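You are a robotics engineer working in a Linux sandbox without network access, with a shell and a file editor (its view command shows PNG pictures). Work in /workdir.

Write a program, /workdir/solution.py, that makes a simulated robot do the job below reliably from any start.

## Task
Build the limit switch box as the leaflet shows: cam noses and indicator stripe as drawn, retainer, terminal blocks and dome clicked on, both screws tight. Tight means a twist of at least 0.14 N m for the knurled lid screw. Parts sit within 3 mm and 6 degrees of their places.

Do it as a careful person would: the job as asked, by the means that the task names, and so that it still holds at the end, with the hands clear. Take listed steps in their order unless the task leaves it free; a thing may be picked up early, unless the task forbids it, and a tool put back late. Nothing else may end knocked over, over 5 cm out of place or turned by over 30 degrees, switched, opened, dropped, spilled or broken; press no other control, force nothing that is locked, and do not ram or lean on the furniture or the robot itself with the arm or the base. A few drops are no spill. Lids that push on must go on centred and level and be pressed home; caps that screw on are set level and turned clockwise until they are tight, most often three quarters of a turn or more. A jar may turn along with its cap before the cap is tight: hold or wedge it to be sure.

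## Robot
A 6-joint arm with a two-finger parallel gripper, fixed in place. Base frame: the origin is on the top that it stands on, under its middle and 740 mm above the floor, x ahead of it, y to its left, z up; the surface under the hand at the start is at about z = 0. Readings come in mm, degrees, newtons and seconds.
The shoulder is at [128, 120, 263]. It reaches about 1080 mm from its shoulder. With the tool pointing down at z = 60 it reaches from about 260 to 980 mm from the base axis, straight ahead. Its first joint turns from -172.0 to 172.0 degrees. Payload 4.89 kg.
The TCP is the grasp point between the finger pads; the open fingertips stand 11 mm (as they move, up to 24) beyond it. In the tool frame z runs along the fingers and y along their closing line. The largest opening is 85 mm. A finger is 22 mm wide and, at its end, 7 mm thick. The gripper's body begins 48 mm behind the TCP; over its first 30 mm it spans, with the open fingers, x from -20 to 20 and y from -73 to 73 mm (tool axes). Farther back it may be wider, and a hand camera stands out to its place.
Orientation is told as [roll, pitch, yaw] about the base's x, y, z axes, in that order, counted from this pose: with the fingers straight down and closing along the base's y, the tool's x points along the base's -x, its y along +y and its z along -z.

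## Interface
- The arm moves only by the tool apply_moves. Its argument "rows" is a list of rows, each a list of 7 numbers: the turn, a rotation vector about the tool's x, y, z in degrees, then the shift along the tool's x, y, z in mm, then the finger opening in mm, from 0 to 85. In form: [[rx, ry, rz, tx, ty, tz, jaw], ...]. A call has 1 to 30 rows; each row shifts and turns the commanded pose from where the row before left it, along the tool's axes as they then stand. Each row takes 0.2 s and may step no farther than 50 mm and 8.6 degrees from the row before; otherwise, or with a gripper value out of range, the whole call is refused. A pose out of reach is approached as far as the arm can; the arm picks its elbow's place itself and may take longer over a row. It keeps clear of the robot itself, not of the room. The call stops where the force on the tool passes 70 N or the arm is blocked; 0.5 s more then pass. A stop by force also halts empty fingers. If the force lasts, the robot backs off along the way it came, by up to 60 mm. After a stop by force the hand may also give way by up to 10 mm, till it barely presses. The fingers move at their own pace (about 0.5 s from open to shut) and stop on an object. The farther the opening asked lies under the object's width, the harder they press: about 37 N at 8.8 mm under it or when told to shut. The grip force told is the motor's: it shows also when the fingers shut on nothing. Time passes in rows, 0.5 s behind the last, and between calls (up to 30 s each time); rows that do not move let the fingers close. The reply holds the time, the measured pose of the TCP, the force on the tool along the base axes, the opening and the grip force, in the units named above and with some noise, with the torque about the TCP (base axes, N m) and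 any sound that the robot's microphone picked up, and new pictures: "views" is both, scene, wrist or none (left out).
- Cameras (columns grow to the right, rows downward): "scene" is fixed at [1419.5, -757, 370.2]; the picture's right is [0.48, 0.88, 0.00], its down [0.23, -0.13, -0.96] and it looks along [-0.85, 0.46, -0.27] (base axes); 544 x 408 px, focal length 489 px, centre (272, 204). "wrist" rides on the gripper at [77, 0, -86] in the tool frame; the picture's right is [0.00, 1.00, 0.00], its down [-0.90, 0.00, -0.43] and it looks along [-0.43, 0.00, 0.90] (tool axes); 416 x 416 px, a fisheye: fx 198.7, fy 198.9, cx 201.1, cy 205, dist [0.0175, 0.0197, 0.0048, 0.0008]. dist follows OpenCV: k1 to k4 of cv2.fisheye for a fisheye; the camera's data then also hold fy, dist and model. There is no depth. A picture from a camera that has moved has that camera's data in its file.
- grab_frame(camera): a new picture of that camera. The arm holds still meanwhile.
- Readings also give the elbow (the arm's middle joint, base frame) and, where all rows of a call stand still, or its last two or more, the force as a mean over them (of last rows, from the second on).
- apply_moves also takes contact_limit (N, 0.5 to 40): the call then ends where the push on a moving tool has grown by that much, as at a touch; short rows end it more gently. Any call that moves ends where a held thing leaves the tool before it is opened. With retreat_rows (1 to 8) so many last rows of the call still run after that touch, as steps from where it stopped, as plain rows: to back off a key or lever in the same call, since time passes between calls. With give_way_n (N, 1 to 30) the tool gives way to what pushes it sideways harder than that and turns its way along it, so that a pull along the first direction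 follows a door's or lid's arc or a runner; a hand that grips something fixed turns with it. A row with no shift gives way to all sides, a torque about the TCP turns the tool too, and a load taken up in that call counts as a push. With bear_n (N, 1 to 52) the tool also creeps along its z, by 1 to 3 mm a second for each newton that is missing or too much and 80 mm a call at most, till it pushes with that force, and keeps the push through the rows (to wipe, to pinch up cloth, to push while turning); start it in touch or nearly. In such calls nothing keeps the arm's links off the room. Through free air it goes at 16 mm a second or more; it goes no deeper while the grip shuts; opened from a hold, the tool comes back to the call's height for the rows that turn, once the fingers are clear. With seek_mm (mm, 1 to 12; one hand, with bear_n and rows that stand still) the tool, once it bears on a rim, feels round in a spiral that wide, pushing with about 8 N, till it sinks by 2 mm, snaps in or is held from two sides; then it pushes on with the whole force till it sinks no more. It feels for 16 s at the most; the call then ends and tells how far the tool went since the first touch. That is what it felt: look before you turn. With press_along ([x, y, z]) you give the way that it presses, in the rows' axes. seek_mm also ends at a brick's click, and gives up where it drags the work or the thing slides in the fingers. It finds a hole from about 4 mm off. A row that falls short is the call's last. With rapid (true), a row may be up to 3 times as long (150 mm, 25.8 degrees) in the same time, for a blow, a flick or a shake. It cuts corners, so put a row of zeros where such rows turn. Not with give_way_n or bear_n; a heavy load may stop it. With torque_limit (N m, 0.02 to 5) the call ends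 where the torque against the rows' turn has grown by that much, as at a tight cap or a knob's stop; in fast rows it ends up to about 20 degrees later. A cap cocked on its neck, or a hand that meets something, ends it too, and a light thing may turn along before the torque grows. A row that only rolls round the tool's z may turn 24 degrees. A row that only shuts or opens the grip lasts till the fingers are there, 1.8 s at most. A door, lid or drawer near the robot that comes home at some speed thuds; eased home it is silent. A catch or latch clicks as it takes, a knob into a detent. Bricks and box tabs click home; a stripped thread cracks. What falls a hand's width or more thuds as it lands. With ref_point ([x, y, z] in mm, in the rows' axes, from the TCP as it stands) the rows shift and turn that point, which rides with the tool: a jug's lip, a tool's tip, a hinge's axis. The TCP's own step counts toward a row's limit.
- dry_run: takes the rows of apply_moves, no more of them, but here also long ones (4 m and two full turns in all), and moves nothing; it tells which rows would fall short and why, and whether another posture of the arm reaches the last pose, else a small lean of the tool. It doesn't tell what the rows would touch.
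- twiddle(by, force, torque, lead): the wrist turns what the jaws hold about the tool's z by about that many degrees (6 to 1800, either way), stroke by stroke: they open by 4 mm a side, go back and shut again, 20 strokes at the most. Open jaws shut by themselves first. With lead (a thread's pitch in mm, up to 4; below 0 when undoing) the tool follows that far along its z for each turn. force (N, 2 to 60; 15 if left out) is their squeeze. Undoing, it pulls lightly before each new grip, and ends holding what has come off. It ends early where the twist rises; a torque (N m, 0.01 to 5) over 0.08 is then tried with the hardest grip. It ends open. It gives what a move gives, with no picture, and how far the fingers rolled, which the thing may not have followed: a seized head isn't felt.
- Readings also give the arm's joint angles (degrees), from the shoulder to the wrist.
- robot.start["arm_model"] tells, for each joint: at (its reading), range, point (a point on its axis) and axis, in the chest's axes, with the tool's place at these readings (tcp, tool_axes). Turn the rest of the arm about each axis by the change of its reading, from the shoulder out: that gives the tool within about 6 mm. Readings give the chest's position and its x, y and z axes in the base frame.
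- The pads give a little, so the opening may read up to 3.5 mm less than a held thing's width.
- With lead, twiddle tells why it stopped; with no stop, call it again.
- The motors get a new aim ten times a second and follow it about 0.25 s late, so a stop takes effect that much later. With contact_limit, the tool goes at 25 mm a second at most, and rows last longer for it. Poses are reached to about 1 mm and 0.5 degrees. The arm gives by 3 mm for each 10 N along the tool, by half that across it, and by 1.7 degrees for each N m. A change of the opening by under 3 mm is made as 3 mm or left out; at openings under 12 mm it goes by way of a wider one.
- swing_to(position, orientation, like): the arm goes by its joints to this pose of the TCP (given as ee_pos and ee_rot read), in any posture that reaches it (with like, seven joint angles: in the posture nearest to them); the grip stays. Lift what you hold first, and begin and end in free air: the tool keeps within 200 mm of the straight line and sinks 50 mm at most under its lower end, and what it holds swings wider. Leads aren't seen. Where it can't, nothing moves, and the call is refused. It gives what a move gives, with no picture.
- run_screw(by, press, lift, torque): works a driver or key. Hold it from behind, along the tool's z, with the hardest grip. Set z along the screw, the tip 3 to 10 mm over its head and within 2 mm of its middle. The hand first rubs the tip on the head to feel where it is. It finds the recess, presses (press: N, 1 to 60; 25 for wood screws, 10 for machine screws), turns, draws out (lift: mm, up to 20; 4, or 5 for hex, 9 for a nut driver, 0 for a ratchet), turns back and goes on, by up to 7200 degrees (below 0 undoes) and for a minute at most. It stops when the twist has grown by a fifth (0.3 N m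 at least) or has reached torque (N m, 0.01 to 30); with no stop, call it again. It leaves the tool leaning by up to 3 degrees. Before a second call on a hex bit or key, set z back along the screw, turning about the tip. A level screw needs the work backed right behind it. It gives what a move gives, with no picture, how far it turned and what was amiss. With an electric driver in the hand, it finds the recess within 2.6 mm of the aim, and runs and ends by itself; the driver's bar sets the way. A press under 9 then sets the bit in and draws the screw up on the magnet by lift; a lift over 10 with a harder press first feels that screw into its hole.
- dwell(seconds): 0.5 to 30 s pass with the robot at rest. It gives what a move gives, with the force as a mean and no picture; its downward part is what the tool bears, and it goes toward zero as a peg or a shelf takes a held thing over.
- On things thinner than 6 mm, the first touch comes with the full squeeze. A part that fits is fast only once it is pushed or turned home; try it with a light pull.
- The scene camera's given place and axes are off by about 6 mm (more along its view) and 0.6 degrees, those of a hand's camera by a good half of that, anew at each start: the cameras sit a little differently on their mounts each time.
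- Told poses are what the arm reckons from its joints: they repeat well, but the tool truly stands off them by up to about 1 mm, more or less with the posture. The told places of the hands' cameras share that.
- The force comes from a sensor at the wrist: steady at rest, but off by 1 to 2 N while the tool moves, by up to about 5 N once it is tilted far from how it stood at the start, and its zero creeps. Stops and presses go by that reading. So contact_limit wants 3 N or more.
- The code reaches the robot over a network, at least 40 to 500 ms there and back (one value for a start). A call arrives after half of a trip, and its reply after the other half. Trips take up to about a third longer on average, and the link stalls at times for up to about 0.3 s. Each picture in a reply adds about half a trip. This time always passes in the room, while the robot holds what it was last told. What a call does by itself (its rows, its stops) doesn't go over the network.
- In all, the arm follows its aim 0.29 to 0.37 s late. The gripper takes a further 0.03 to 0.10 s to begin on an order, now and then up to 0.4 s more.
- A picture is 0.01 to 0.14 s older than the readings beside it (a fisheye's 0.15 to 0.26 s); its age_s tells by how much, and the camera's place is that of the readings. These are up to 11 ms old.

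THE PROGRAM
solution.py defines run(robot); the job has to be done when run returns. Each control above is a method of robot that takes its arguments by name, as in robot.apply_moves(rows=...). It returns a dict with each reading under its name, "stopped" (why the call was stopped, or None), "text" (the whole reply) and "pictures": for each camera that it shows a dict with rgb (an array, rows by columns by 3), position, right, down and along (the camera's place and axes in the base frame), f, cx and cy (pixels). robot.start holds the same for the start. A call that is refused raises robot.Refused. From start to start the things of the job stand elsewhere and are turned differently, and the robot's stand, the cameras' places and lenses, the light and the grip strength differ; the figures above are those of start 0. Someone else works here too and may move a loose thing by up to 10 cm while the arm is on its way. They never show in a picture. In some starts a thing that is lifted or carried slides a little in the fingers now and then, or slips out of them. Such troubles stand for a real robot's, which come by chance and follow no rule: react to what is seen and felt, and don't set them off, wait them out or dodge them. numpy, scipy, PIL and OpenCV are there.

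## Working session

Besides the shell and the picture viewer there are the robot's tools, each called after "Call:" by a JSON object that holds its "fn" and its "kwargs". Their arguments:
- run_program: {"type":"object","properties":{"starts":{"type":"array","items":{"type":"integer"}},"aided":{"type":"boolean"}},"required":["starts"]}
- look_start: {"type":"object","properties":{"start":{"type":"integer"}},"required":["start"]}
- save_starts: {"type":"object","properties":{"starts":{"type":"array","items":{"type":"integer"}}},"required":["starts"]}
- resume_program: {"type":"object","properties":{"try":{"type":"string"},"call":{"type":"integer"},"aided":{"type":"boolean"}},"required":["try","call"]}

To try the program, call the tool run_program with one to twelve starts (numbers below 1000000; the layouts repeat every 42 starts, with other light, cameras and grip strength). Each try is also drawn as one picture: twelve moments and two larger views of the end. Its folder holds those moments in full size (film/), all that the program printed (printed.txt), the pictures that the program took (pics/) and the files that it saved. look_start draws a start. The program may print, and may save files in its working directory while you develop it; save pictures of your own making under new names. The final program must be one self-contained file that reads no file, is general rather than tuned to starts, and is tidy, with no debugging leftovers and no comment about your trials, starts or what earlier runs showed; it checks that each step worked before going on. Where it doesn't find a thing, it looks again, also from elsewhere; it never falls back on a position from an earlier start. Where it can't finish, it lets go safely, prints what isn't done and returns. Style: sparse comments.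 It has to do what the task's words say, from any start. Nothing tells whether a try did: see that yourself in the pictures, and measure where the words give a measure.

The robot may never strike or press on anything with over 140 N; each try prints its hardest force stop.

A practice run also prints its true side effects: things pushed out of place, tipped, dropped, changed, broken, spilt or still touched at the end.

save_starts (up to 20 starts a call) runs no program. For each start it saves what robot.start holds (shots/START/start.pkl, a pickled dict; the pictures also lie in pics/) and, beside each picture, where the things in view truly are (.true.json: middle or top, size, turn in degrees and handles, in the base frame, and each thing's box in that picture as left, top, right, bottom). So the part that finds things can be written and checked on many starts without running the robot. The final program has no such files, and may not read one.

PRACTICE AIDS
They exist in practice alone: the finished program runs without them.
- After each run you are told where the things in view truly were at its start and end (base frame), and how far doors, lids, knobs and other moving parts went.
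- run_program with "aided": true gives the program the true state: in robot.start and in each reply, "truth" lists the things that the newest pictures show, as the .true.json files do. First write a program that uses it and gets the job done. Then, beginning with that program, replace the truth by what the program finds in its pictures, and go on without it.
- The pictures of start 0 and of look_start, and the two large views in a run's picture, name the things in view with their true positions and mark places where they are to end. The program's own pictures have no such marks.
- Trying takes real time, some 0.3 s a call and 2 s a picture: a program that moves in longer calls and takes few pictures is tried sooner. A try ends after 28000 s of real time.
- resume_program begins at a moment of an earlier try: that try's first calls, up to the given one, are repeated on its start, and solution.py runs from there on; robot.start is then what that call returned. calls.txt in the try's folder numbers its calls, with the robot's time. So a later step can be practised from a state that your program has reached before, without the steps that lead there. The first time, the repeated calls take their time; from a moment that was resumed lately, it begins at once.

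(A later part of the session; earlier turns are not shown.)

```bash
cd /workdir && cat src/25_reach.py src/30_arm.py src/50_grasp.py
```

```text
# ---------------------------------------------------------------- reach and free space

SHOULDER = np.array([60.0, 0.0, 263.0])
UPPER_ARM, FOREARM, WRIST_SIDE, WRIST_LINK, HAND_LENGTH = 425.0, 392.0, 134.0, 100.0, 242.0
MAST, MAST_BEARING = np.array([-67.0, -170.0]), -107.0
LINK_RADII = np.repeat([60, 50, 56, 39, 41, 41, 42], [2, 10, 5, 12, 5, 4, 4])


def posture(tools):
    """For a stack of tool poses: which are in reach, the first and last joint's angles, and points in the links."""
    pointing = tools[:, :3, 2]
    wrist = tools[:, :3, 3] - HAND_LENGTH * pointing - SHOULDER
    radius = np.hypot(wrist[:, 0], wrist[:, 1])
    first = np.arctan2(wrist[:, 1], wrist[:, 0]) - np.arcsin(np.minimum(WRIST_SIDE / radius, 1))
    ahead = np.c_[np.cos(first), np.sin(first), 0 * first]
    side = np.cross(EZ, ahead)
    link = unit(np.cross(pointing, side))
    bend = wrist - WRIST_LINK * link
    out, up = (bend * ahead).sum(1), bend[:, 2]
    span = np.hypot(out, up)
    cosine = (span ** 2 + UPPER_ARM ** 2 - FOREARM ** 2) / (2 * span * UPPER_ARM)
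    rise = np.arctan2(up, out) + np.arccos(np.clip(cosine, -1, 1))
    elbow = UPPER_ARM * (np.cos(rise)[:, None] * ahead + np.sin(rise)[:, None] * EZ)
    across = tools[:, :3, 0]
    last = np.degrees(np.arctan2((np.cross(across, link) * pointing).sum(1), -(link * across).sum(1)))
    inner = bend - 127 * side
    runs = [(130 * side, 158 * side, 2), (0.1 * elbow + 138 * side, 0.94 * elbow + 138 * side, 10),
            (elbow + 150 * side, elbow + 27 * side, 5), (elbow + 7 * side, inner, 12), (inner - 20 * side, bend, 5),
            (bend - 20 * link, wrist - 20 * link, 4), (wrist - 20 * pointing, wrist + 70 * pointing, 4)]
    links = np.concatenate([np.linspace(a, b, n, axis=1) for a, b, n in runs], axis=1) + SHOULDER
    in_reach = (span < 812) & (span > 157) & (radius > 190) & (np.abs(last) < 168)
    in_reach &= (np.linalg.norm(links[..., :2] - MAST, axis=2) > LINK_RADII + 48).all(1)
    in_reach &= np.degrees(first) > MAST_BEARING
    return in_reach, np.degrees(first), last, links


def pointing_down(position, yaw=0.0, lean=0.0):
    """A tool pose; a positive lean, about the closing line, lifts the camera's side."""
    return flat(*position, yaw) @ spin(EY, lean) @ DOWN


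def bearing_of(point):
    return np.degrees(np.arctan2(point[1] - SHOULDER[1], point[0] - SHOULDER[0]))


def around_base(bearing, radius, z):
    angle = np.radians(bearing)
    return np.array([SHOULDER[0] + radius * np.cos(angle), SHOULDER[1] + radius * np.sin(angle), z])


def sweep(start, goal):
    """Poses, a third of a row apart, that swing round the base and keep the last joint within its range."""
    ends = []
    for tool, _, first, last in zip((start, goal), *posture(np.array([start, goal]))[:3]):
        wrist = tool[:3, 3] - HAND_LENGTH * tool[:3, 2]
        swing = unit(np.cross(tool[:3, 2], EZ)) * tilt_of(tool @ DOWN)
        twist = first - last + wrap(yaw_of(frame(turn=-swing) @ tool @ DOWN) - first + last)
        ends.append([bearing_of(wrist), np.linalg.norm((wrist - SHOULDER)[:2]), tool[2, 3], twist, *swing])

    def between(n):
        values = np.linspace(*ends, n + 1)
        tools = np.tile(np.eye(4), (n + 1, 1, 1))
        turn = Rotation.from_rotvec(values[:, 4:], degrees=True) * Rotation.from_rotvec(values[:, 3:4] * EZ, True)
        tools[:, :3, :3] = turn.as_matrix() @ DOWN[:3, :3]
        tools[:, :3, 3] = around_base(*values[:, :3].T).T + HAND_LENGTH * tools[:, :3, 2] * [1, 1, 0]
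        return tools

    rough = between(6)
    rows = 6 * np.max([apart(a, b) for a, b in zip(rough, rough[1:])] / np.array([47, 8.1]))
    return between(3 * max(1, int(np.ceil(rows))))


ROBOT_BODY = (Shape().prism(rect(280, 356, x=13, y=-41), 68, 100, 0).prism(circle(80, 60), 100, 330, 0)
              .prism(circle(120), 0, 68, 0))


class Room:
    """Heights of all that stands on the table, widened by margins for the fingers, for travel and for the links."""
    CELL, CORNER, SIZE = 2.0, np.array([-400.0, -1250.0]), (1250, 850)
    UNSEEN_HEIGHT = 45.0

    def __init__(self, things, leaflet=None):
        self.leaflet = leaflet
        heights = self.paint([(ROBOT_BODY, np.eye(4)), *things])
        self.wide = np.kron(widened(widened(heights, 3)[2::5, 2::5], 4), np.ones((5, 5), np.float32))
        if leaflet is not None:
            heights = np.maximum(heights, widened(self.paint([(LEAFLET_BULK, leaflet)]), 2))
        self.tight = widened(heights, 1)
        self.roomy = widened(self.tight, 4)

    def paint(self, things):
        heights = np.zeros(self.SIZE, np.float32)
        pieces = [carry(pose, corners) for shape, pose in things for corners in shape.corners]
        for piece in sorted(pieces, key=lambda corners: corners[:, 2].max()):
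            outline = np.round(hull((piece[:, :2] - self.CORNER) / self.CELL) * 16).astype(np.int32)
            cv2.fillConvexPoly(heights, outline, float(piece[:, 2].max() + 2), shift=4)
        return heights

    def height(self, layer, points):
        cells = np.round((points[..., :2] - self.CORNER) / self.CELL).astype(int)
        return layer[np.clip(cells[..., 1], 0, self.SIZE[0] - 1), np.clip(cells[..., 0], 0, self.SIZE[1] - 1)]

    def clearance(self, tools, points, layer, floor=0.0):
        """How high the lowest of these tool-frame points stays over the things, for each tool pose."""
        world = points @ tools[:, :3, :3].transpose(0, 2, 1) + tools[:, None, :3, 3]
        return (world[..., 2] - np.maximum(self.height(layer, world), floor)).min(1)

    def arm_fits(self, tools):
        in_reach, _, _, links = posture(tools)
        over = links[..., 2] - self.height(self.wide, links) - LINK_RADII
        fits = in_reach & (over[:, 5:] > 6).all(1)
        if self.leaflet is not None:
            local = carry(inv(self.leaflet @ BOARD), links) - [0, BOARD_SIZE[1] / 2, -2.5]
            beside = np.maximum(np.abs(local) - [*BOARD_SIZE / 2, 2.5], 0)
            fits &= (np.linalg.norm(beside, axis=2) > LINK_RADII + 11).all(1)
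        return fits

    def route(self, start, goal, points):
        """Poses that lead up from the start, across and down to the goal; None where there is no free way."""
        lowest = max(start[2, 3], goal[2, 3])
        for height in (lowest, *np.arange(lowest + 15, max(460, lowest + 100), 20)):
            up, down = self.climb(start, height), self.climb(goal, height)
            if up and down:
                corners = up + down[::-1]
                legs = [sweep(a, b) for a, b in zip(corners, corners[1:])]
                tools = np.concatenate(legs)
                if (self.arm_fits(tools[1:]).all()
                        and self.clearance(tools, points, self.roomy, self.UNSEEN_HEIGHT).min() > 8):
                    return [up[0], *(tool for leg in legs for tool in leg[3::3]), goal]
        return None

    def climb(self, tool, height):
        """Straight up as far as the arm reaches, then up and toward the middle of its reach."""
        straight = np.array([raised(tool, rise) for rise in np.linspace(0, height - tool[2, 3], 12)])
        in_reach = posture(straight)[0]
        if in_reach[1:].all():
            return [straight[-1]]
        inward = around_base(bearing_of(tool[:3, 3]), 560, tool[2, 3]) - tool[:3, 3]
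        pulled = np.array([frame(inward * share) @ straight[-1] for share in np.linspace(0.05, 1, 20)])
        fits = self.arm_fits(pulled)
        return [straight[np.argmin(in_reach[1:])], pulled[fits.argmax()]] if fits.any() else None


# ---------------------------------------------------------------- the arm

STILL = [0.0] * 6


class Arm:
    """Keeps track of the commanded pose and turns poses into rows."""

    def __init__(self, robot):
        self.robot = robot
        self.mount, self.camera_offsets, self.clicked = np.eye(4), [], False
        self.read(robot.start)
        self.aim, self.doubt, self.jaw = self.pose.copy(), 0.3, 85.0

    def read(self, reply):
        self.reply = reply
        self.pose = placed(DOWN, reply["ee_pos"])
        self.pose[:3, :3] = Rotation.from_euler("xyz", reply["ee_rot"], degrees=True).as_matrix() @ DOWN[:3, :3]
        self.opening, self.stopped = reply["opening"], reply["stopped"] or "out of reach" in reply["text"]
        self.force = np.array(reply.get("mean force", reply["contact_force"]))
        self.clicked |= any(sound in reply["text"].partition("heard:")[2] for sound in ("snap", "click"))
        return reply

    def rows(self, path, speed):
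        rows, at = [], self.aim
        for goal in path:
            distance, angle = apart(at, goal)
            turn = turn_of(inv(at) @ goal)
            n = int(np.ceil(max(distance / (0.2 * speed), angle / 8.5) - 1e-4))
            shift = (goal[:3, 3] - at[:3, 3]) / max(n, 1)
            for _ in range(n):
                rows.append([*(turn / n), *(shift @ at[:3, :3])])
                at = placed(at @ frame(turn=turn / n), at[:3, 3] + shift)
        return rows

    def send(self, rows, **options):
        return self.read(self.robot.apply_moves(rows=[[*map(float, row), self.jaw] for row in rows], **options))

    def move(self, *path, speed=248, settle=0, **options):
        """Follows the poses; tells whether it got to the last one."""
        rows = self.rows(path, speed) + [STILL] * settle
        turning = any(apart(self.aim, goal)[1] > 0.5 for goal in path)
        for first in range(0, len(rows), 30):
            self.send(rows[first:first + 30], **options)
            if self.stopped:
                self.lose_aim(turning)
                return False
        self.aim = path[-1].copy()
        if settle and not options:
            self.learn_aim()
        return True

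    def lose_aim(self, turned=True):
        self.aim, self.doubt = placed(self.pose if turned else self.aim, self.pose[:3, 3]), 1.0

    def learn_aim(self):
        """At rest in free air, the measured pose tells where the commanded one lies."""
        distance, angle = apart(self.aim, self.pose)
        if distance > 1.6 or angle > 0.9:
            self.aim, self.doubt = self.pose.copy(), 0.4
        else:
            gain = self.doubt ** 2 / (self.doubt ** 2 + 0.4 ** 2)
            self.aim[:3, 3] += gain * (self.pose[:3, 3] - self.aim[:3, 3])
            self.doubt = max(0.15, self.doubt * np.sqrt(1 - gain))

    def reach(self, *path, speed=248):
        """Like move, but comes to rest at the last pose and corrects what is left over."""
        arrived = self.move(*path, speed=speed, settle=3)
        distance, angle = apart(self.pose, path[-1])
        if arrived and (distance > 1.6 or angle > 0.9):
            arrived = self.move(path[-1], speed=speed, settle=3)
        return arrived

    def grip(self, opening):
        self.jaw = float(np.clip(opening, 0, 85))
        self.send([STILL] * 3)

    def look(self):
        picture = self.robot.grab_frame(camera="wrist")["pictures"]["wrist"]
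        told = frame(picture["position"])
        axes = np.column_stack([picture[key] for key in ("right", "down", "along")])
        told[:3, :3] = Rotation.from_matrix(axes).as_matrix()
        # The told camera and tool poses differ by a steady shift; the camera's is the later reading.
        tool = told @ inv(CAMERA)
        self.camera_offsets.append(tool[:3, 3] - self.pose[:3, 3])
        tool[:3, 3] -= np.median(self.camera_offsets[-25:], axis=0)
        return View(picture, tool, self.opening, self.mount)


# ---------------------------------------------------------------- grasps

LEANS = (-44.0, 58.0)


@dataclasses.dataclass(eq=False)
class Grasp:
    """A pose of the hand on a part, and the pose that the part takes as the pads square it up."""
    tool: np.ndarray
    part: np.ndarray
    width: float
    cost: float = 0.0
    lean: float = 0.0
    end_lean: float = 0.0
    opening: float = 0.0

    @property
    def held(self):
        return inv(self.tool) @ self.part

    @property
    def end_tilt(self):
        return tilt_of(pointing_down(EZ, 0, self.end_lean) @ self.held)

    def dearer(self, cost):
        self.cost += cost
        return self


def between_pads(kind, pose, tool, tip=0.0):
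    """From where to where, along the closing line, the part lies between pads that end at this depth."""
    skin = carry(inv(tool) @ pose, kind.shape.skin)
    across = skin[(np.abs(skin[:, 0]) < PAD_HALF_WIDTH + 0.5) & (skin[:, 2] < tip + 0.3), 1]
    return np.array([across.min(), across.max()]) if len(across) else np.zeros(2)


def upright_grasp(kind, pose, yaw, height):
    """Fingers straight down, their tips at this height of the part."""
    tool = pointing_down(carry(pose, EZ * height), yaw)
    width = np.ptp(between_pads(kind, pose, tool))
    return Grasp(raised(tool, finger_tip(width)), pose, width)


def leaning_grasp(kind, pose, yaw, lean, end_lean, core, aside=0.0, higher=0.0):
    """Covers most of the core, with the pads off the table both at this lean and at the one it ends with."""
    axes = pointing_down(pose[:3, 3], yaw, lean)
    local = inv(axes) @ pose
    corners, core = carry(local, kind.shape.points), carry(local, core)
    places = core[:, 0].mean() + (np.array([aside]) if aside else np.arange(-10.0, 11.0))
    tips = np.full(len(places), core[:, 2].max() + 5)
    for angle in np.radians([lean, end_lean]):
        up = np.array([np.sin(angle), 0, -np.cos(angle)])
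        floor = (corners @ up).min() + higher + (kind.lowest if local[:3, 2] @ up > 0.99 else 1.5)
        tips = np.minimum(tips, (places * up[0] - PAD_HALF_WIDTH * abs(up[0]) - floor) / np.cos(angle))
    inside = np.minimum(PAD_HALF_WIDTH - np.abs(core[:, 0] - places[:, None]), tips[:, None] - core[:, 2])
    cover = np.clip(inside / 3 + 0.2, 0, 1).mean(1) - 0.003 * np.abs(places - core[:, 0].mean())
    best = cover.argmax()
    tool = axes @ frame((places[best], 0, tips[best]))
    sides = between_pads(kind, pose, tool)
    width = np.ptp(sides)
    cost = 60 * (1 - cover[best]) if cover[best] > 0.2 and 0 < width < 76 else np.inf
    cost += (lean ** 2 + end_lean ** 2) / 120 + 0.1 * max(0, -lean) + 2 * abs(aside) + 3 * higher
    return Grasp(tool @ frame((0, sides.mean(), -finger_tip(width))), pose, width, cost, lean, end_lean)


def square_yaws(kind, pose):
    """The yaws of the hand at which the pads meet the part squarely."""
    if kind.pinched:
        lines = [pose[:3, "xyz".index(axis)] for axis in kind.pinched]
    elif abs(pose[2, 2]) > 0.9:
        return np.arange(0, 360, 15)
    else:
        lines = [np.cross(pose[:3, 2], EZ)] + [pose[:3, 2]] * (kind not in (SCREW, SHAFT))
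    return [np.degrees(np.arctan2(-x, y)) + flip for x, y, z in lines if abs(z) < 0.5 for flip in (0, 180)]


def squared_up(kind, pose):
    """Yaws of the hand, each with its slant to the part and the pose into which the pads turn the part."""
    slants = (0,) if abs(pose[2, 2]) > 0.9 and not kind.pinched else (0, 12, -12, 25, -25, 38, -38)
    for square, slant in itertools.product(square_yaws(kind, pose), slants):
        yield square + slant, abs(slant), nudged(pose, np.r_[0, 0, 0, 0, 0, slant], carry(pose, kind.core.mean(0)))


def turning_grasps(kind, pose):
    """Grasps by which a lying part can be turned upright, or an upturned one at least on its side."""
    for yaw, slant, squared in squared_up(kind, pose):
        x, y, z = pointing_down(EZ, yaw)[:3, :3].T @ squared[:3, 2]
        needed = np.degrees(np.arctan2(x, -z))
        if abs(y) < 0.25 and abs(needed) > 15 and slant < 20:
            for lean, turn in itertools.product(range(-40, 57, 8), (needed, needed - 360 * np.sign(needed))):
                end_lean = np.clip(lean + turn, *LEANS)
                if abs(end_lean - lean) >= min(abs(turn) - 10, 88):
                    yield leaning_grasp(kind, squared, yaw, lean, end_lean, kind.core).dearer(0.9 * slant)


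def carrying_grasps(kind, pose, cramped):
    """Grasps by which the part can be carried as it lies; for a cramped spot also ones at its edge."""
    shifts = list(itertools.product((0, 5, -5, 9, -9), (0, 3, 6))) if cramped else [(0, 0)]
    leans = (0, -16, 16, 32) if cramped else range(-40, 57, 8)
    for (yaw, slant, squared), lean, shift in itertools.product(squared_up(kind, pose), leans, shifts):
        yield leaning_grasp(kind, squared, yaw, lean, lean, kind.core, *shift).dearer(0.9 * slant)
    if cramped and kind is SCREW:
        for square, lean, shift in itertools.product(square_yaws(kind, pose), leans, shifts):
            yield leaning_grasp(kind, pose, square + 90, lean, lean, np.array([EZ, 66 * EZ]), *shift)
            yield leaning_grasp(kind, pose, square, lean, lean, kind.core - 33 * EZ, *shift)


def fits_in(room, kind, pose, grasp):
    """Opens the grasp as wide as the neighbours let it and adds the cost of a tight spot; False if it has no room."""
    tools = np.array([grasp.tool, raised(grasp.tool, 20), raised(grasp.tool, 40)])
    if not room.arm_fits(tools).all():
        return False
    span = 2 * np.abs(between_pads(kind, pose, grasp.tool, finger_tip(grasp.width))).max()
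    for extra, cost in ((14, 0), (9, 10), (5, 25)):
        grasp.opening = min(85, round(span + extra))
        points = np.vstack([hand_points(grasp.opening), hand_points(round(grasp.width))])
        body = points[points[:, 2] < -30]
        if room.clearance(tools[:1], points, room.tight) > 0.3 and room.clearance(tools[:1], body, room.tight) > 6:
            grasp.cost += cost + 15 * (room.clearance(tools[:1], points, room.roomy)[0] < 0)
            return True
    return False


def cheapest(grasps, possible):
    """The cheapest grasp that passes a check which may add to its cost."""
    best = None
    for grasp in sorted(grasps, key=lambda grasp: grasp.cost):
        if grasp.cost >= (best.cost if best else np.inf):
            break
        if possible(grasp) and (not best or grasp.cost < best.cost):
            best = grasp
    return best


def seat_for(step, box, held, room):
    """The part's seat, turned within its symmetry so that the hand has room there; None if it has none."""
    seat, period = box @ step.seat, step.kind.period
    turns = wrap(np.array(step.hands) - yaw_of(step.seat @ inv(held) @ DOWN))
    if period:
        turns = (turns - wrap(turns, period))[np.abs(wrap(turns, period)) < 16]
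    seats = np.array([seat @ flat(yaw=turn) for turn in turns]).reshape(-1, 4, 4)
    tools = seats @ inv(held)
    if not len(tools):
        return None
    free = room.arm_fits(tools) & room.arm_fits(flat(z=step.entry + 10) @ tools)
    costs = np.abs(posture(tools)[2])
    if tilt_of(tools[0] @ DOWN) > 15:
        points = hand_points(30)
        spare = room.clearance(tools, points[points[:, 2] < -15], room.tight)
        free &= spare > 5
        costs -= 10 * np.minimum(spare, 25)
    return seats[np.where(free, costs, np.inf).argmin()] if free.any() else None


def fitting_grasp(step, pose, box, room):
    """A grasp by which the part can be taken from where it lies and fitted without putting it down."""
    kind = step.kind
    if tilt_of(pose) < 10:
        yaws = square_yaws(kind, pose)
        grasps = [upright_grasp(kind, pose, yaw, step.tips) for yaw in yaws]
        for grasp, last in zip(grasps, posture(np.array([grasp.tool for grasp in grasps]))[2]):
            grasp.cost = 0.05 * abs(last)
    else:
        grasps = [grasp for grasp in (turning_grasps(kind, pose) if kind in (SCREW, SHAFT) else ())
                  if grasp.end_lean < 0 and grasp.end_tilt < 2]

    def possible(grasp):
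        return seat_for(step, box, grasp.held, room) is not None and fits_in(room, kind, pose, grasp)

    return cheapest(grasps, possible)


def staging_grasp(kind, pose, room):
    """A grasp by which the part can be put where, or turned so that, it is easier to take."""
    for cramped in (False, True):
        grasps = list(carrying_grasps(kind, pose, cramped))
        if kind not in (SCREW, SHAFT) and not cramped:
            grasps += turning_grasps(kind, pose)
        grasps = [grasp.dearer(grasp.end_tilt + 150 * (grasp.end_tilt > 15)) for grasp in grasps]
        best = cheapest(grasps, lambda grasp: fits_in(room, kind, pose, grasp))
        if best:
            return best
    return None


def free_spots(kind, hand, held, lean, opening, room, places):
    """Poses of the hand that set the part down at one of these places, those farthest from all else first."""
    gaps = [room.height(cv2.distanceTransform((room.tight < level).astype(np.uint8), cv2.DIST_L2, 5), places) * room.CELL
            for level in (1, 32)]
    size = np.linalg.norm(kind.shape.points[:, :2] - kind.shape.middle[:2], axis=1).max()
    radius = np.linalg.norm((places - SHOULDER)[:, :2], axis=1)
    costs = (2 * np.maximum(0, 65 + size - gaps[0]) + np.maximum(0, 130 + size - gaps[1])
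             + np.maximum(0, np.abs(radius - 600) - 130) + 0.1 * np.linalg.norm(places - hand[:3, 3], axis=1))
    costs[gaps[0] < size + 22] = np.inf
    points = hand_points(opening)
    for place in places[np.argsort(costs)[:min(60, np.isfinite(costs).sum())]]:
        tools = []
        for yaw in range(0, 360, 20):
            tool = pointing_down((0, 0, 0), yaw, lean)
            corners = carry(tool @ held, kind.shape.points)
            tools.append(placed(tool, place - np.r_[corners.mean(0)[:2], corners[:, 2].min()]))
        tools = np.array(tools)
        spare = room.clearance(tools, points[points[:, 2] < -30], room.roomy)
        free = room.arm_fits(tools) & room.arm_fits(flat(z=40) @ tools) & (spare > 8)
        turns = np.abs(posture(tools)[2] - posture(hand[None])[2])
        yield from tools[free][np.argsort((turns - 10 * np.minimum(spare, 25))[free])]
```

```bash
cd /workdir && cat src/45_bench.py; tail -c 600 solution.py | head -c 300
```

```text
# ---------------------------------------------------------------- the bench

class Stuck(Exception):
    """The job can't go on."""


class OutOfReach(Stuck):
    """The arm finds no free way to a part."""


@dataclasses.dataclass(eq=False)
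class Thing:
    """Something on the table; its kind is None until it has been seen from close by."""
    shape: Shape
    pose: np.ndarray
    kind: Kind = None
    colour: np.ndarray = None
    fixed: bool = False
    score: float = 0.0
    views: tuple = ()

    @property
    def middle(self):
        return carry(self.pose, self.shape.middle)

    def beside(self, other):
        return np.linalg.norm((self.middle - other.middle)[:2])


def places_within(pose, length, width, step=25):
    """Places on the table, within the arm's reach, that fill a rectangle about the pose."""
    x, y = np.meshgrid(np.arange(-length / 2, length / 2 + 1, step), np.arange(-width / 2, width / 2 + 1, step))
    places = carry(pose, np.c_[x.ravel(), y.ravel(), np.full(x.size, 6.0)])
    return places[(np.linalg.norm((places - SHOULDER)[:, :2], axis=1) < 1090) & (places[:, 0] > -50)]


class Bench:
    """What is known of the things on the table, and the ways to look at them."""

    def __init__(self, arm):
        self.arm = arm
        self.things, self.blanks, self.unsettled = [], [], []
        self.leaflet = self.box = self.stand = self.tint = self.latest = self.places = None

    def solids(self, *without):
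        return [(thing.shape, thing.pose) for thing in self.things if thing not in without]

    def large_solids(self, *without):
        large = [thing for thing in self.things if (thing.fixed or thing.kind in (LID, SHAFT)) and thing not in without]
        return [(LEAFLET, self.leaflet), *((thing.shape, thing.pose) for thing in large)]

    def screens(self, thing):
        """The known things that may hide this one."""
        near = [other for other in self.things if other.kind and not other.fixed and other.beside(thing) < 70]
        return self.large_solids(thing, *near) + [(other.shape, other.pose) for other in near if other is not thing]

    def room(self, *without):
        plate = [(FIXTURE_PLATE, self.box.pose)] if self.box else []
        return Room(self.solids(*without) + plate, self.leaflet)

    def look(self):
        self.latest = self.arm.look()
        return self.latest

    def view_from(self, tool, room):
        """A picture from this pose with open fingers, or None where no way leads there."""
        path = room.route(self.arm.aim, tool, hand_points(85))
        if path is None:
            return None
        self.arm.jaw = 85.0
        return self.look() if self.arm.reach(*path) else None

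    def shows(self, tool, places, solids):
        eye = (tool @ CAMERA)[:3, 3]
        shown = self.latest.would_show(tool, places)
        for shape, pose in [(ROBOT_BODY, np.eye(4)), *solids]:
            shown &= ~shape.hides(carry(inv(pose), places), carry(inv(pose), eye))
        return shown

    def look_around(self):
        """Finds the leaflet without swinging the base, since the upper arm might strike it."""
        first = posture(self.arm.aim[None])[1][0]
        views = []
        for reach, height, turns in ((520, 490, (0, 120, -120)), (360, 600, (-60, 60, 160))):
            position = around_base(first + np.degrees(np.arcsin(WRIST_SIDE / reach)), reach, height)
            self.arm.move(raised(self.arm.aim, max(0, 400 - self.arm.aim[2, 3])))
            for turn in turns:
                self.arm.reach(*sweep(self.arm.aim, pointing_down(position, first + turn))[3::3])
                views.append(self.look())
            self.tint = table_tint(views)
            self.leaflet, score = find_leaflet(views, self.tint)
            if score > 0.55:
                break
        if score < 0.3:
            raise Stuck("the leaflet was not found")
        return views

    def survey(self, places, earlier=(), height=315):
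        """Takes pictures until these places have been seen well from two sides."""
        room, solids = self.room(), self.large_solids()

        def worth(tool):
            return self.shows(tool, places, solids) * np.minimum(1.4 * sight((tool @ CAMERA)[:3, 3], places), 0.5)

        stands = places.mean(0) + shift_grid(420, 84)
        stands = [spot for spot in stands if np.linalg.norm(places - spot, axis=1).min() < 150]
        tools = np.array([pointing_down((*spot[:2], height), bearing_of(spot) + turn)
                          for spot in stands for turn in (-110, -20, 70)])
        tools = tools[room.arm_fits(tools) & (room.clearance(tools, hand_points(85), room.roomy) > 15)]
        gains = np.array([worth(tool) for tool in tools]).reshape(len(tools), len(places))
        need = np.maximum(1 - sum(worth(view.tool) for view in earlier), np.zeros(len(places)))
        views = list(earlier)
        while len(tools) and len(views) < len(earlier) + 12:
            gain = np.minimum(gains, need).sum(1)
            if gain.max() < 3:
                break
            best = (gain / (1500 + np.linalg.norm(tools[:, :3, 3] - self.arm.aim[:3, 3], axis=1))).argmax()
            view = self.view_from(tools[best], room)
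            if view:
                views.append(view)
                need = np.maximum(need - gains[best], 0)
            gains[np.linalg.norm(tools[:, :3, 3] - tools[best, :3, 3], axis=1) < 1] = 0
        return views

    def find_large(self, views, shapes):
        """The best place for each of these shapes among the large pale patches, where it fits well."""
        found = {}
        for patch in pale_patches(views, self.tint, self.large_solids()):
            near = sorted(views, key=lambda view: -sight(view.eye, patch[:3, 3])
                          * self.shows(view.tool, patch[None, :3, 3], self.large_solids())[0])[:3]
            fits = {shape: locate(shape, [patch @ flat(yaw=yaw) @ frame(-shape.middle * [1, 1, 0])
                                          for yaw in (0, -5, 5, 180, 175, 185)], near, 22, [(LEAFLET, self.leaflet)])
                    for shape in (HOUSING, LOADED_STAND, LID.shape)}
            shape = max(fits, key=lambda shape: fits[shape][1])
            if shape in shapes and fits[shape][1] > found.get(shape, (None, 0.33))[1]:
                found[shape] = fits[shape]
        return {shape: pose for shape, (pose, _) in found.items()}

    def find_fixtures(self, views):
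        """Finds the housing and the stand with the shaft in it; returns all pictures taken so far."""
        for length, width, height in ((600, 350, 315), (1100, 700, 380), (1400, 1000, 330)):
            views = self.survey(places_within(self.leaflet @ flat(y=-width / 2), length, width), views, height)
            self.leaflet = refine(LEAFLET, self.leaflet, views, ON_TABLE, reaches=(5, 3, 2))
            found = self.find_large(views, (HOUSING, LOADED_STAND))
            if len(found) == 2:
                self.box, self.stand = Thing(HOUSING, found[HOUSING]), Thing(STAND, found[LOADED_STAND])
                self.box.fixed = self.stand.fixed = True
                shaft = Thing(SHAFT.shape, self.stand.pose @ SHAFT_IN_STAND, SHAFT, score=0.5)
                self.things += [self.box, self.stand, shaft]
                return views
        raise Stuck("the housing or the shaft's stand was not found")

    def calibrate(self):
        """Looks at the housing from all round, for its exact place and the camera's seat."""
        room, views = self.room(), []
        middle = self.box.pose[:3, 3]
        for yaw, lean in ((-135, 0), (-45, 0), (45, 0), (135, 0), (70, -22), (-20, 25), (-110, -22)):
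            tools = np.array([pointing_down(middle + EZ * height, bearing_of(middle) - 15 + yaw, lean) @ frame((-35, 0, 0))
                              for height in (100, 120, 145, 175)])
            tools = tools[room.arm_fits(tools) & (room.clearance(tools, hand_points(85), room.roomy) > 12)]
            views += filter(None, [self.view_from(tool, room) for tool in tools[:1]])
        if len(views) < 4:
            raise Stuck("the housing can't be seen from enough sides")
        pose = calibrate(HOUSING, self.box.pose, views)
        if match_score(HOUSING, pose, views) < 0.45:
            raise Stuck("the housing doesn't look as it should")
        self.box.pose = flat(*pose[:3, 3], yaw_of(pose))

    def drift(self, screens):
        """How the box has seemingly moved in the latest picture, through the arm's errors in this posture."""
        target = next((thing for thing in self.things if thing.fixed and thing.kind is LID), self.box)
        screens = screens + self.large_solids(target)
        pose = refine(target.shape, target.pose, [self.latest], np.array([0.7, 0.7, 0.5, 0, 0, 0.2]), screens, (2, 1.5))
        score = match_score(target.shape, pose, [self.latest], screens)
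        note('drift', round(score, 2), pose[:3, 3] - target.pose[:3, 3], round(yaw_of(pose @ inv(target.pose)), 2))  #dev
        return pose @ inv(target.pose) if score > 0.45 and apart(pose, target.pose)[0] < 2 else np.eye(4)

    def mark_places(self):
        """Places amid the things, which are sure to be on the table."""
        outline = hull([thing.middle[:2] for thing in self.things]).astype(np.float32)
        places = places_within(self.box.pose, 1100, 700, 15) * [1, 1, 0]
        self.places = places[[cv2.pointPolygonTest(outline, place[:2].tolist(), False) > 0 for place in places]]

    def take_stock(self, views, around=None):
        """Brings the list of loose things up to date where the pictures show the table well, or just around a thing."""
        if not any(thing.kind is LID for thing in self.things):
            self.things += [Thing(shape, pose, LID, score=0.5) for shape, pose in self.find_large(views, [LID.shape]).items()]
        masked = self.large_solids(around) + ([(around.shape, around.pose)] if around else [])
        spots, seen = small_spots(views, self.tint, masked)
        new = []
        for outline, colour in spots:
            middle = (outline.min(0) + outline.max(0)) / 2
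            new.append(Thing(Shape().prism(outline - middle, 0, 24, 0), flat(*middle), colour=colour))
        old = [thing for thing in self.things if not thing.fixed and thing.kind not in (LID, SHAFT) and thing is not around]
        if around:
            new, old = ([thing for thing in group if thing.beside(around) < reach] for group, reach in ((new, 80), (old, 95)))
        for thing in old:
            same = [spot for spot in new if spot.beside(thing) < 12]
            cell = (thing.middle[:2] - GROUND[0, 0, :2]) / GROUND_CELL
            if same and (thing.kind or around):
                new.remove(same[0])
            elif same or sample(seen.astype(np.float32), cell[None])[0] > 0.3 and not around:
                self.things.remove(thing)
        self.things += new

    def look_closely(self, thing, count=2):
        """Pictures of a thing from close by and from different sides."""
        room, solids, target = self.room(), self.large_solids(thing), thing.middle
        corners = carry(thing.pose, thing.shape.points)
        corners = np.vstack([target, corners[corners[:, :2].argmin(0)], corners[corners[:, :2].argmax(0)]])
        corners[:, 2] = target[2] + 3
        options = list(itertools.product(range(0, 360, 20), (-30, -15, 0, 15, 30, 45), (67, 100, 150, 220)))
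        tools = np.array([pointing_down(target, yaw, lean) @ frame((-55, 0, -back)) for yaw, lean, back in options])
        costs = np.array([0.7 * abs(lean + 12) + 0.5 * back for _, lean, back in options])
        free = room.arm_fits(tools) & (room.clearance(tools, hand_points(85), room.roomy, room.UNSEEN_HEIGHT) > 8)
        tools, costs, views = tools[free], costs[free], []
        costs += 150 * np.array([1 - self.shows(tool, corners, solids).mean() for tool in tools])
        sights = unit((tools @ CAMERA)[:, :3, 3] - target)
        for _ in range(count + 6):
            if len(views) == count or not np.isfinite(costs).any():
                break
            best = (costs + 0.05 * np.abs(posture(tools)[2] - posture(self.arm.aim[None])[2])).argmin()
            view = self.view_from(tools[best], room)
            spread = np.degrees(np.arccos(np.minimum(sights @ sights[best], 1)))
            costs += np.where(spread < 5, np.inf, 2.5 * np.maximum(40 - spread, 0))
            views += [view] if view else []
        return views

    def examine(self, thing, wanted):
        """Works out what a thing is and how it lies; returns the pictures, or nothing where no part fits them."""
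        views = self.look_closely(thing)
        if not views:
            raise OutOfReach(f"the {wanted.name} can't be reached")
        screens, place = self.large_solids(thing), np.r_[thing.middle[:2], self.box.pose[2, 3]]
        if thing.kind:
            fits = {thing.kind: locate(thing.shape, [thing.pose], views, 10, screens, NEAR_TABLE)} if thing.score else {}
            kinds, radius = [] if fits and fits[thing.kind][1] > 0.42 else [thing.kind], 22
        else:
            fits, radius = {}, np.ptp(thing.shape.points[:, :2], axis=0).max() * 0.4 + 4
            kinds = [kind for kind in SMALL_KINDS if kind is wanted or kind.mismatch(thing.colour) < 2.5]
        for kind in kinds:
            fit = best_lie(kind, place, radius, views, screens)
            fits[kind] = max(fit, fits.get(kind, fit), key=lambda fit: fit[1])
        ratings = {kind: score - 0.04 * max(0, kind.mismatch(colour_of(kind.shape, pose, views)) - 3)
                   for kind, (pose, score) in fits.items()}
        kind = max(ratings, key=ratings.get)
        note('examine', thing.middle, {k.name[:8]: (round(fits[k][1], 2), round(r, 2)) for k, r in ratings.items()})  #dev
        if ratings[kind] < 0.33:
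            return None
        thing.kind, thing.shape, thing.views, (thing.pose, thing.score) = kind, kind.shape, views, fits[kind]
        self.take_stock(views, around=thing)
        return views

    def search(self, place, size=300):
        self.take_stock(self.survey(places_within(frame(place * [1, 1, 0]), size, size), height=280))

    def find(self, kind):
        """A loose part of this kind, freshly seen from close by."""
        def doubt(thing):
            misses = sum(np.linalg.norm((thing.middle - place)[:2]) < 15 for place in self.blanks)
            if thing.kind:
                return 3 * misses
            length = max(cv2.minAreaRect(thing.shape.points[:, :2].astype(np.float32))[1])
            hidden = carry(inv(self.leaflet), thing.middle)[1] > 90
            oversize = abs(length - 6 - np.ptp(kind.shape.points, axis=0).max())
            return 0.1 + kind.mismatch(thing.colour) + oversize / 15 + 3 * (misses + hidden)

        while self.unsettled:
            self.search(self.unsettled.pop())
        searches = [(1080, 680, 315), (1400, 1000, 360), (1100, 750, 240)]
        for _ in range(14):
            thing = min((t for t in self.things if not t.fixed and t.kind in (None, kind)), key=doubt, default=None)
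            if searches and (thing is None or doubt(thing) > 13 - 3 * len(searches)):
                length, width, height = searches.pop(0)
                self.take_stock(self.survey(places_within(self.box.pose, length, width), height=height))
            elif thing is None:
                break
            elif not self.examine(thing, kind):
                self.blanks.append(thing.middle)
                self.things.remove(thing)
                self.search(thing.middle)
            elif thing.kind is kind:
                return thing
        raise OutOfReach(f"the {kind.name} was not found")
8378906], [235.7899627685547, -292.64385986328125], [320.7088928222656, -271.6968688964844], [352.5617980957031, -261.19012451171875], [384.4147033691406, -250.68336486816406], [426.9074401855469, -229.6033172607422], [565.0254516601562, -155.78990173339844], [841.2614135742188, -8.163070678710938],
```

Call:
{"fn": "resume_program", "kwargs": {"try": "017_start9", "call": 41}}

```text
start 9: the program ran to its end; ended at 1147 s after 527 calls; force stops 0; side effects: none; picture: runs/018_start9/film.png
truly, at the start (base frame, mm): shaft bush middle [750.0, 366.0, 9.0], turned -163.0 degrees; cam shaft middle [615.0, 255.0, 51.0], turned 45.0 degrees; red cam middle [820.0, 294.0, 5.0], turned 2.0 degrees; cam spacer middle [954.0, 124.0, 5.0], turned 1.0 degrees; green cam middle [714.0, 52.0, 5.0], turned -118.0 degrees; microswitch middle [451.0, -30.0, 5.0], turned -129.0 degrees; microswitch middle [224.0, -297.0, 5.0], turned 110.0 degrees; switch insulator middle [614.0, -119.0, 4.0], turned 76.0 degrees; switch box lid middle [478.0, 127.0, 30.0], turned 33.0 degrees; indicator drum middle [746.0, 452.0, 8.0], turned 15.0 degrees; switch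 retainer middle [376.0, -257.0, 6.0], turned 65.0 degrees; grey terminal block middle [897.0, 22.0, 8.0], turned -13.0 degrees; blue terminal block middle [850.0, 111.0, 8.0], turned -155.0 degrees; yellow terminal block middle [676.0, 389.0, 8.0], turned -96.0 degrees; knurled lid screw middle [823.0, 55.0, 6.0], turned 167.0 degrees; knurled lid screw middle [752.0, 155.0, 6.0], turned -25.0 degrees
truly, at the end (base frame, mm): cam shaft middle [581.0, 57.0, 58.0], turned 46.0 degrees; green cam middle [583.0, 55.0, 59.0], turned 46.0 degrees; microswitch middle [554.0, 30.0, 40.0], turned 45.0 degrees; microswitch middle [554.0, 30.0, 58.0], turned 45.0 degrees; switch insulator middle [552.0, 28.0, 49.0], turned -135.0 degrees; switch box lid middle [478.0, -200.0, 30.0], turned -7.0 degrees; indicator drum middle [746.0, 452.0, 8.0], turned 15.0 degrees; switch retainer middle [552.0, 28.0, 69.0], turned 45.0 degrees; grey terminal block middle [591.0, 99.0, 36.0], turned -136.0 degrees; blue terminal block middle [607.0, 83.0, 36.0], turned -135.0 degrees; yellow terminal block middle [622.0, 68.0, 36.0], turned -135.0 degrees; knurled lid screw middle [823.0, 55.0, 6.0], turned 167.0 degrees; knurled lid screw middle [752.0, 155.0, 6.0], turned -25.0 degrees; clear dome middle [225.0, -179.0, 13.0], turned 2.0 degrees
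Not finished: the lid could not be fitted.
calls 568 pics 144 real 867 cpu 106 done 12 mishaps 12
```

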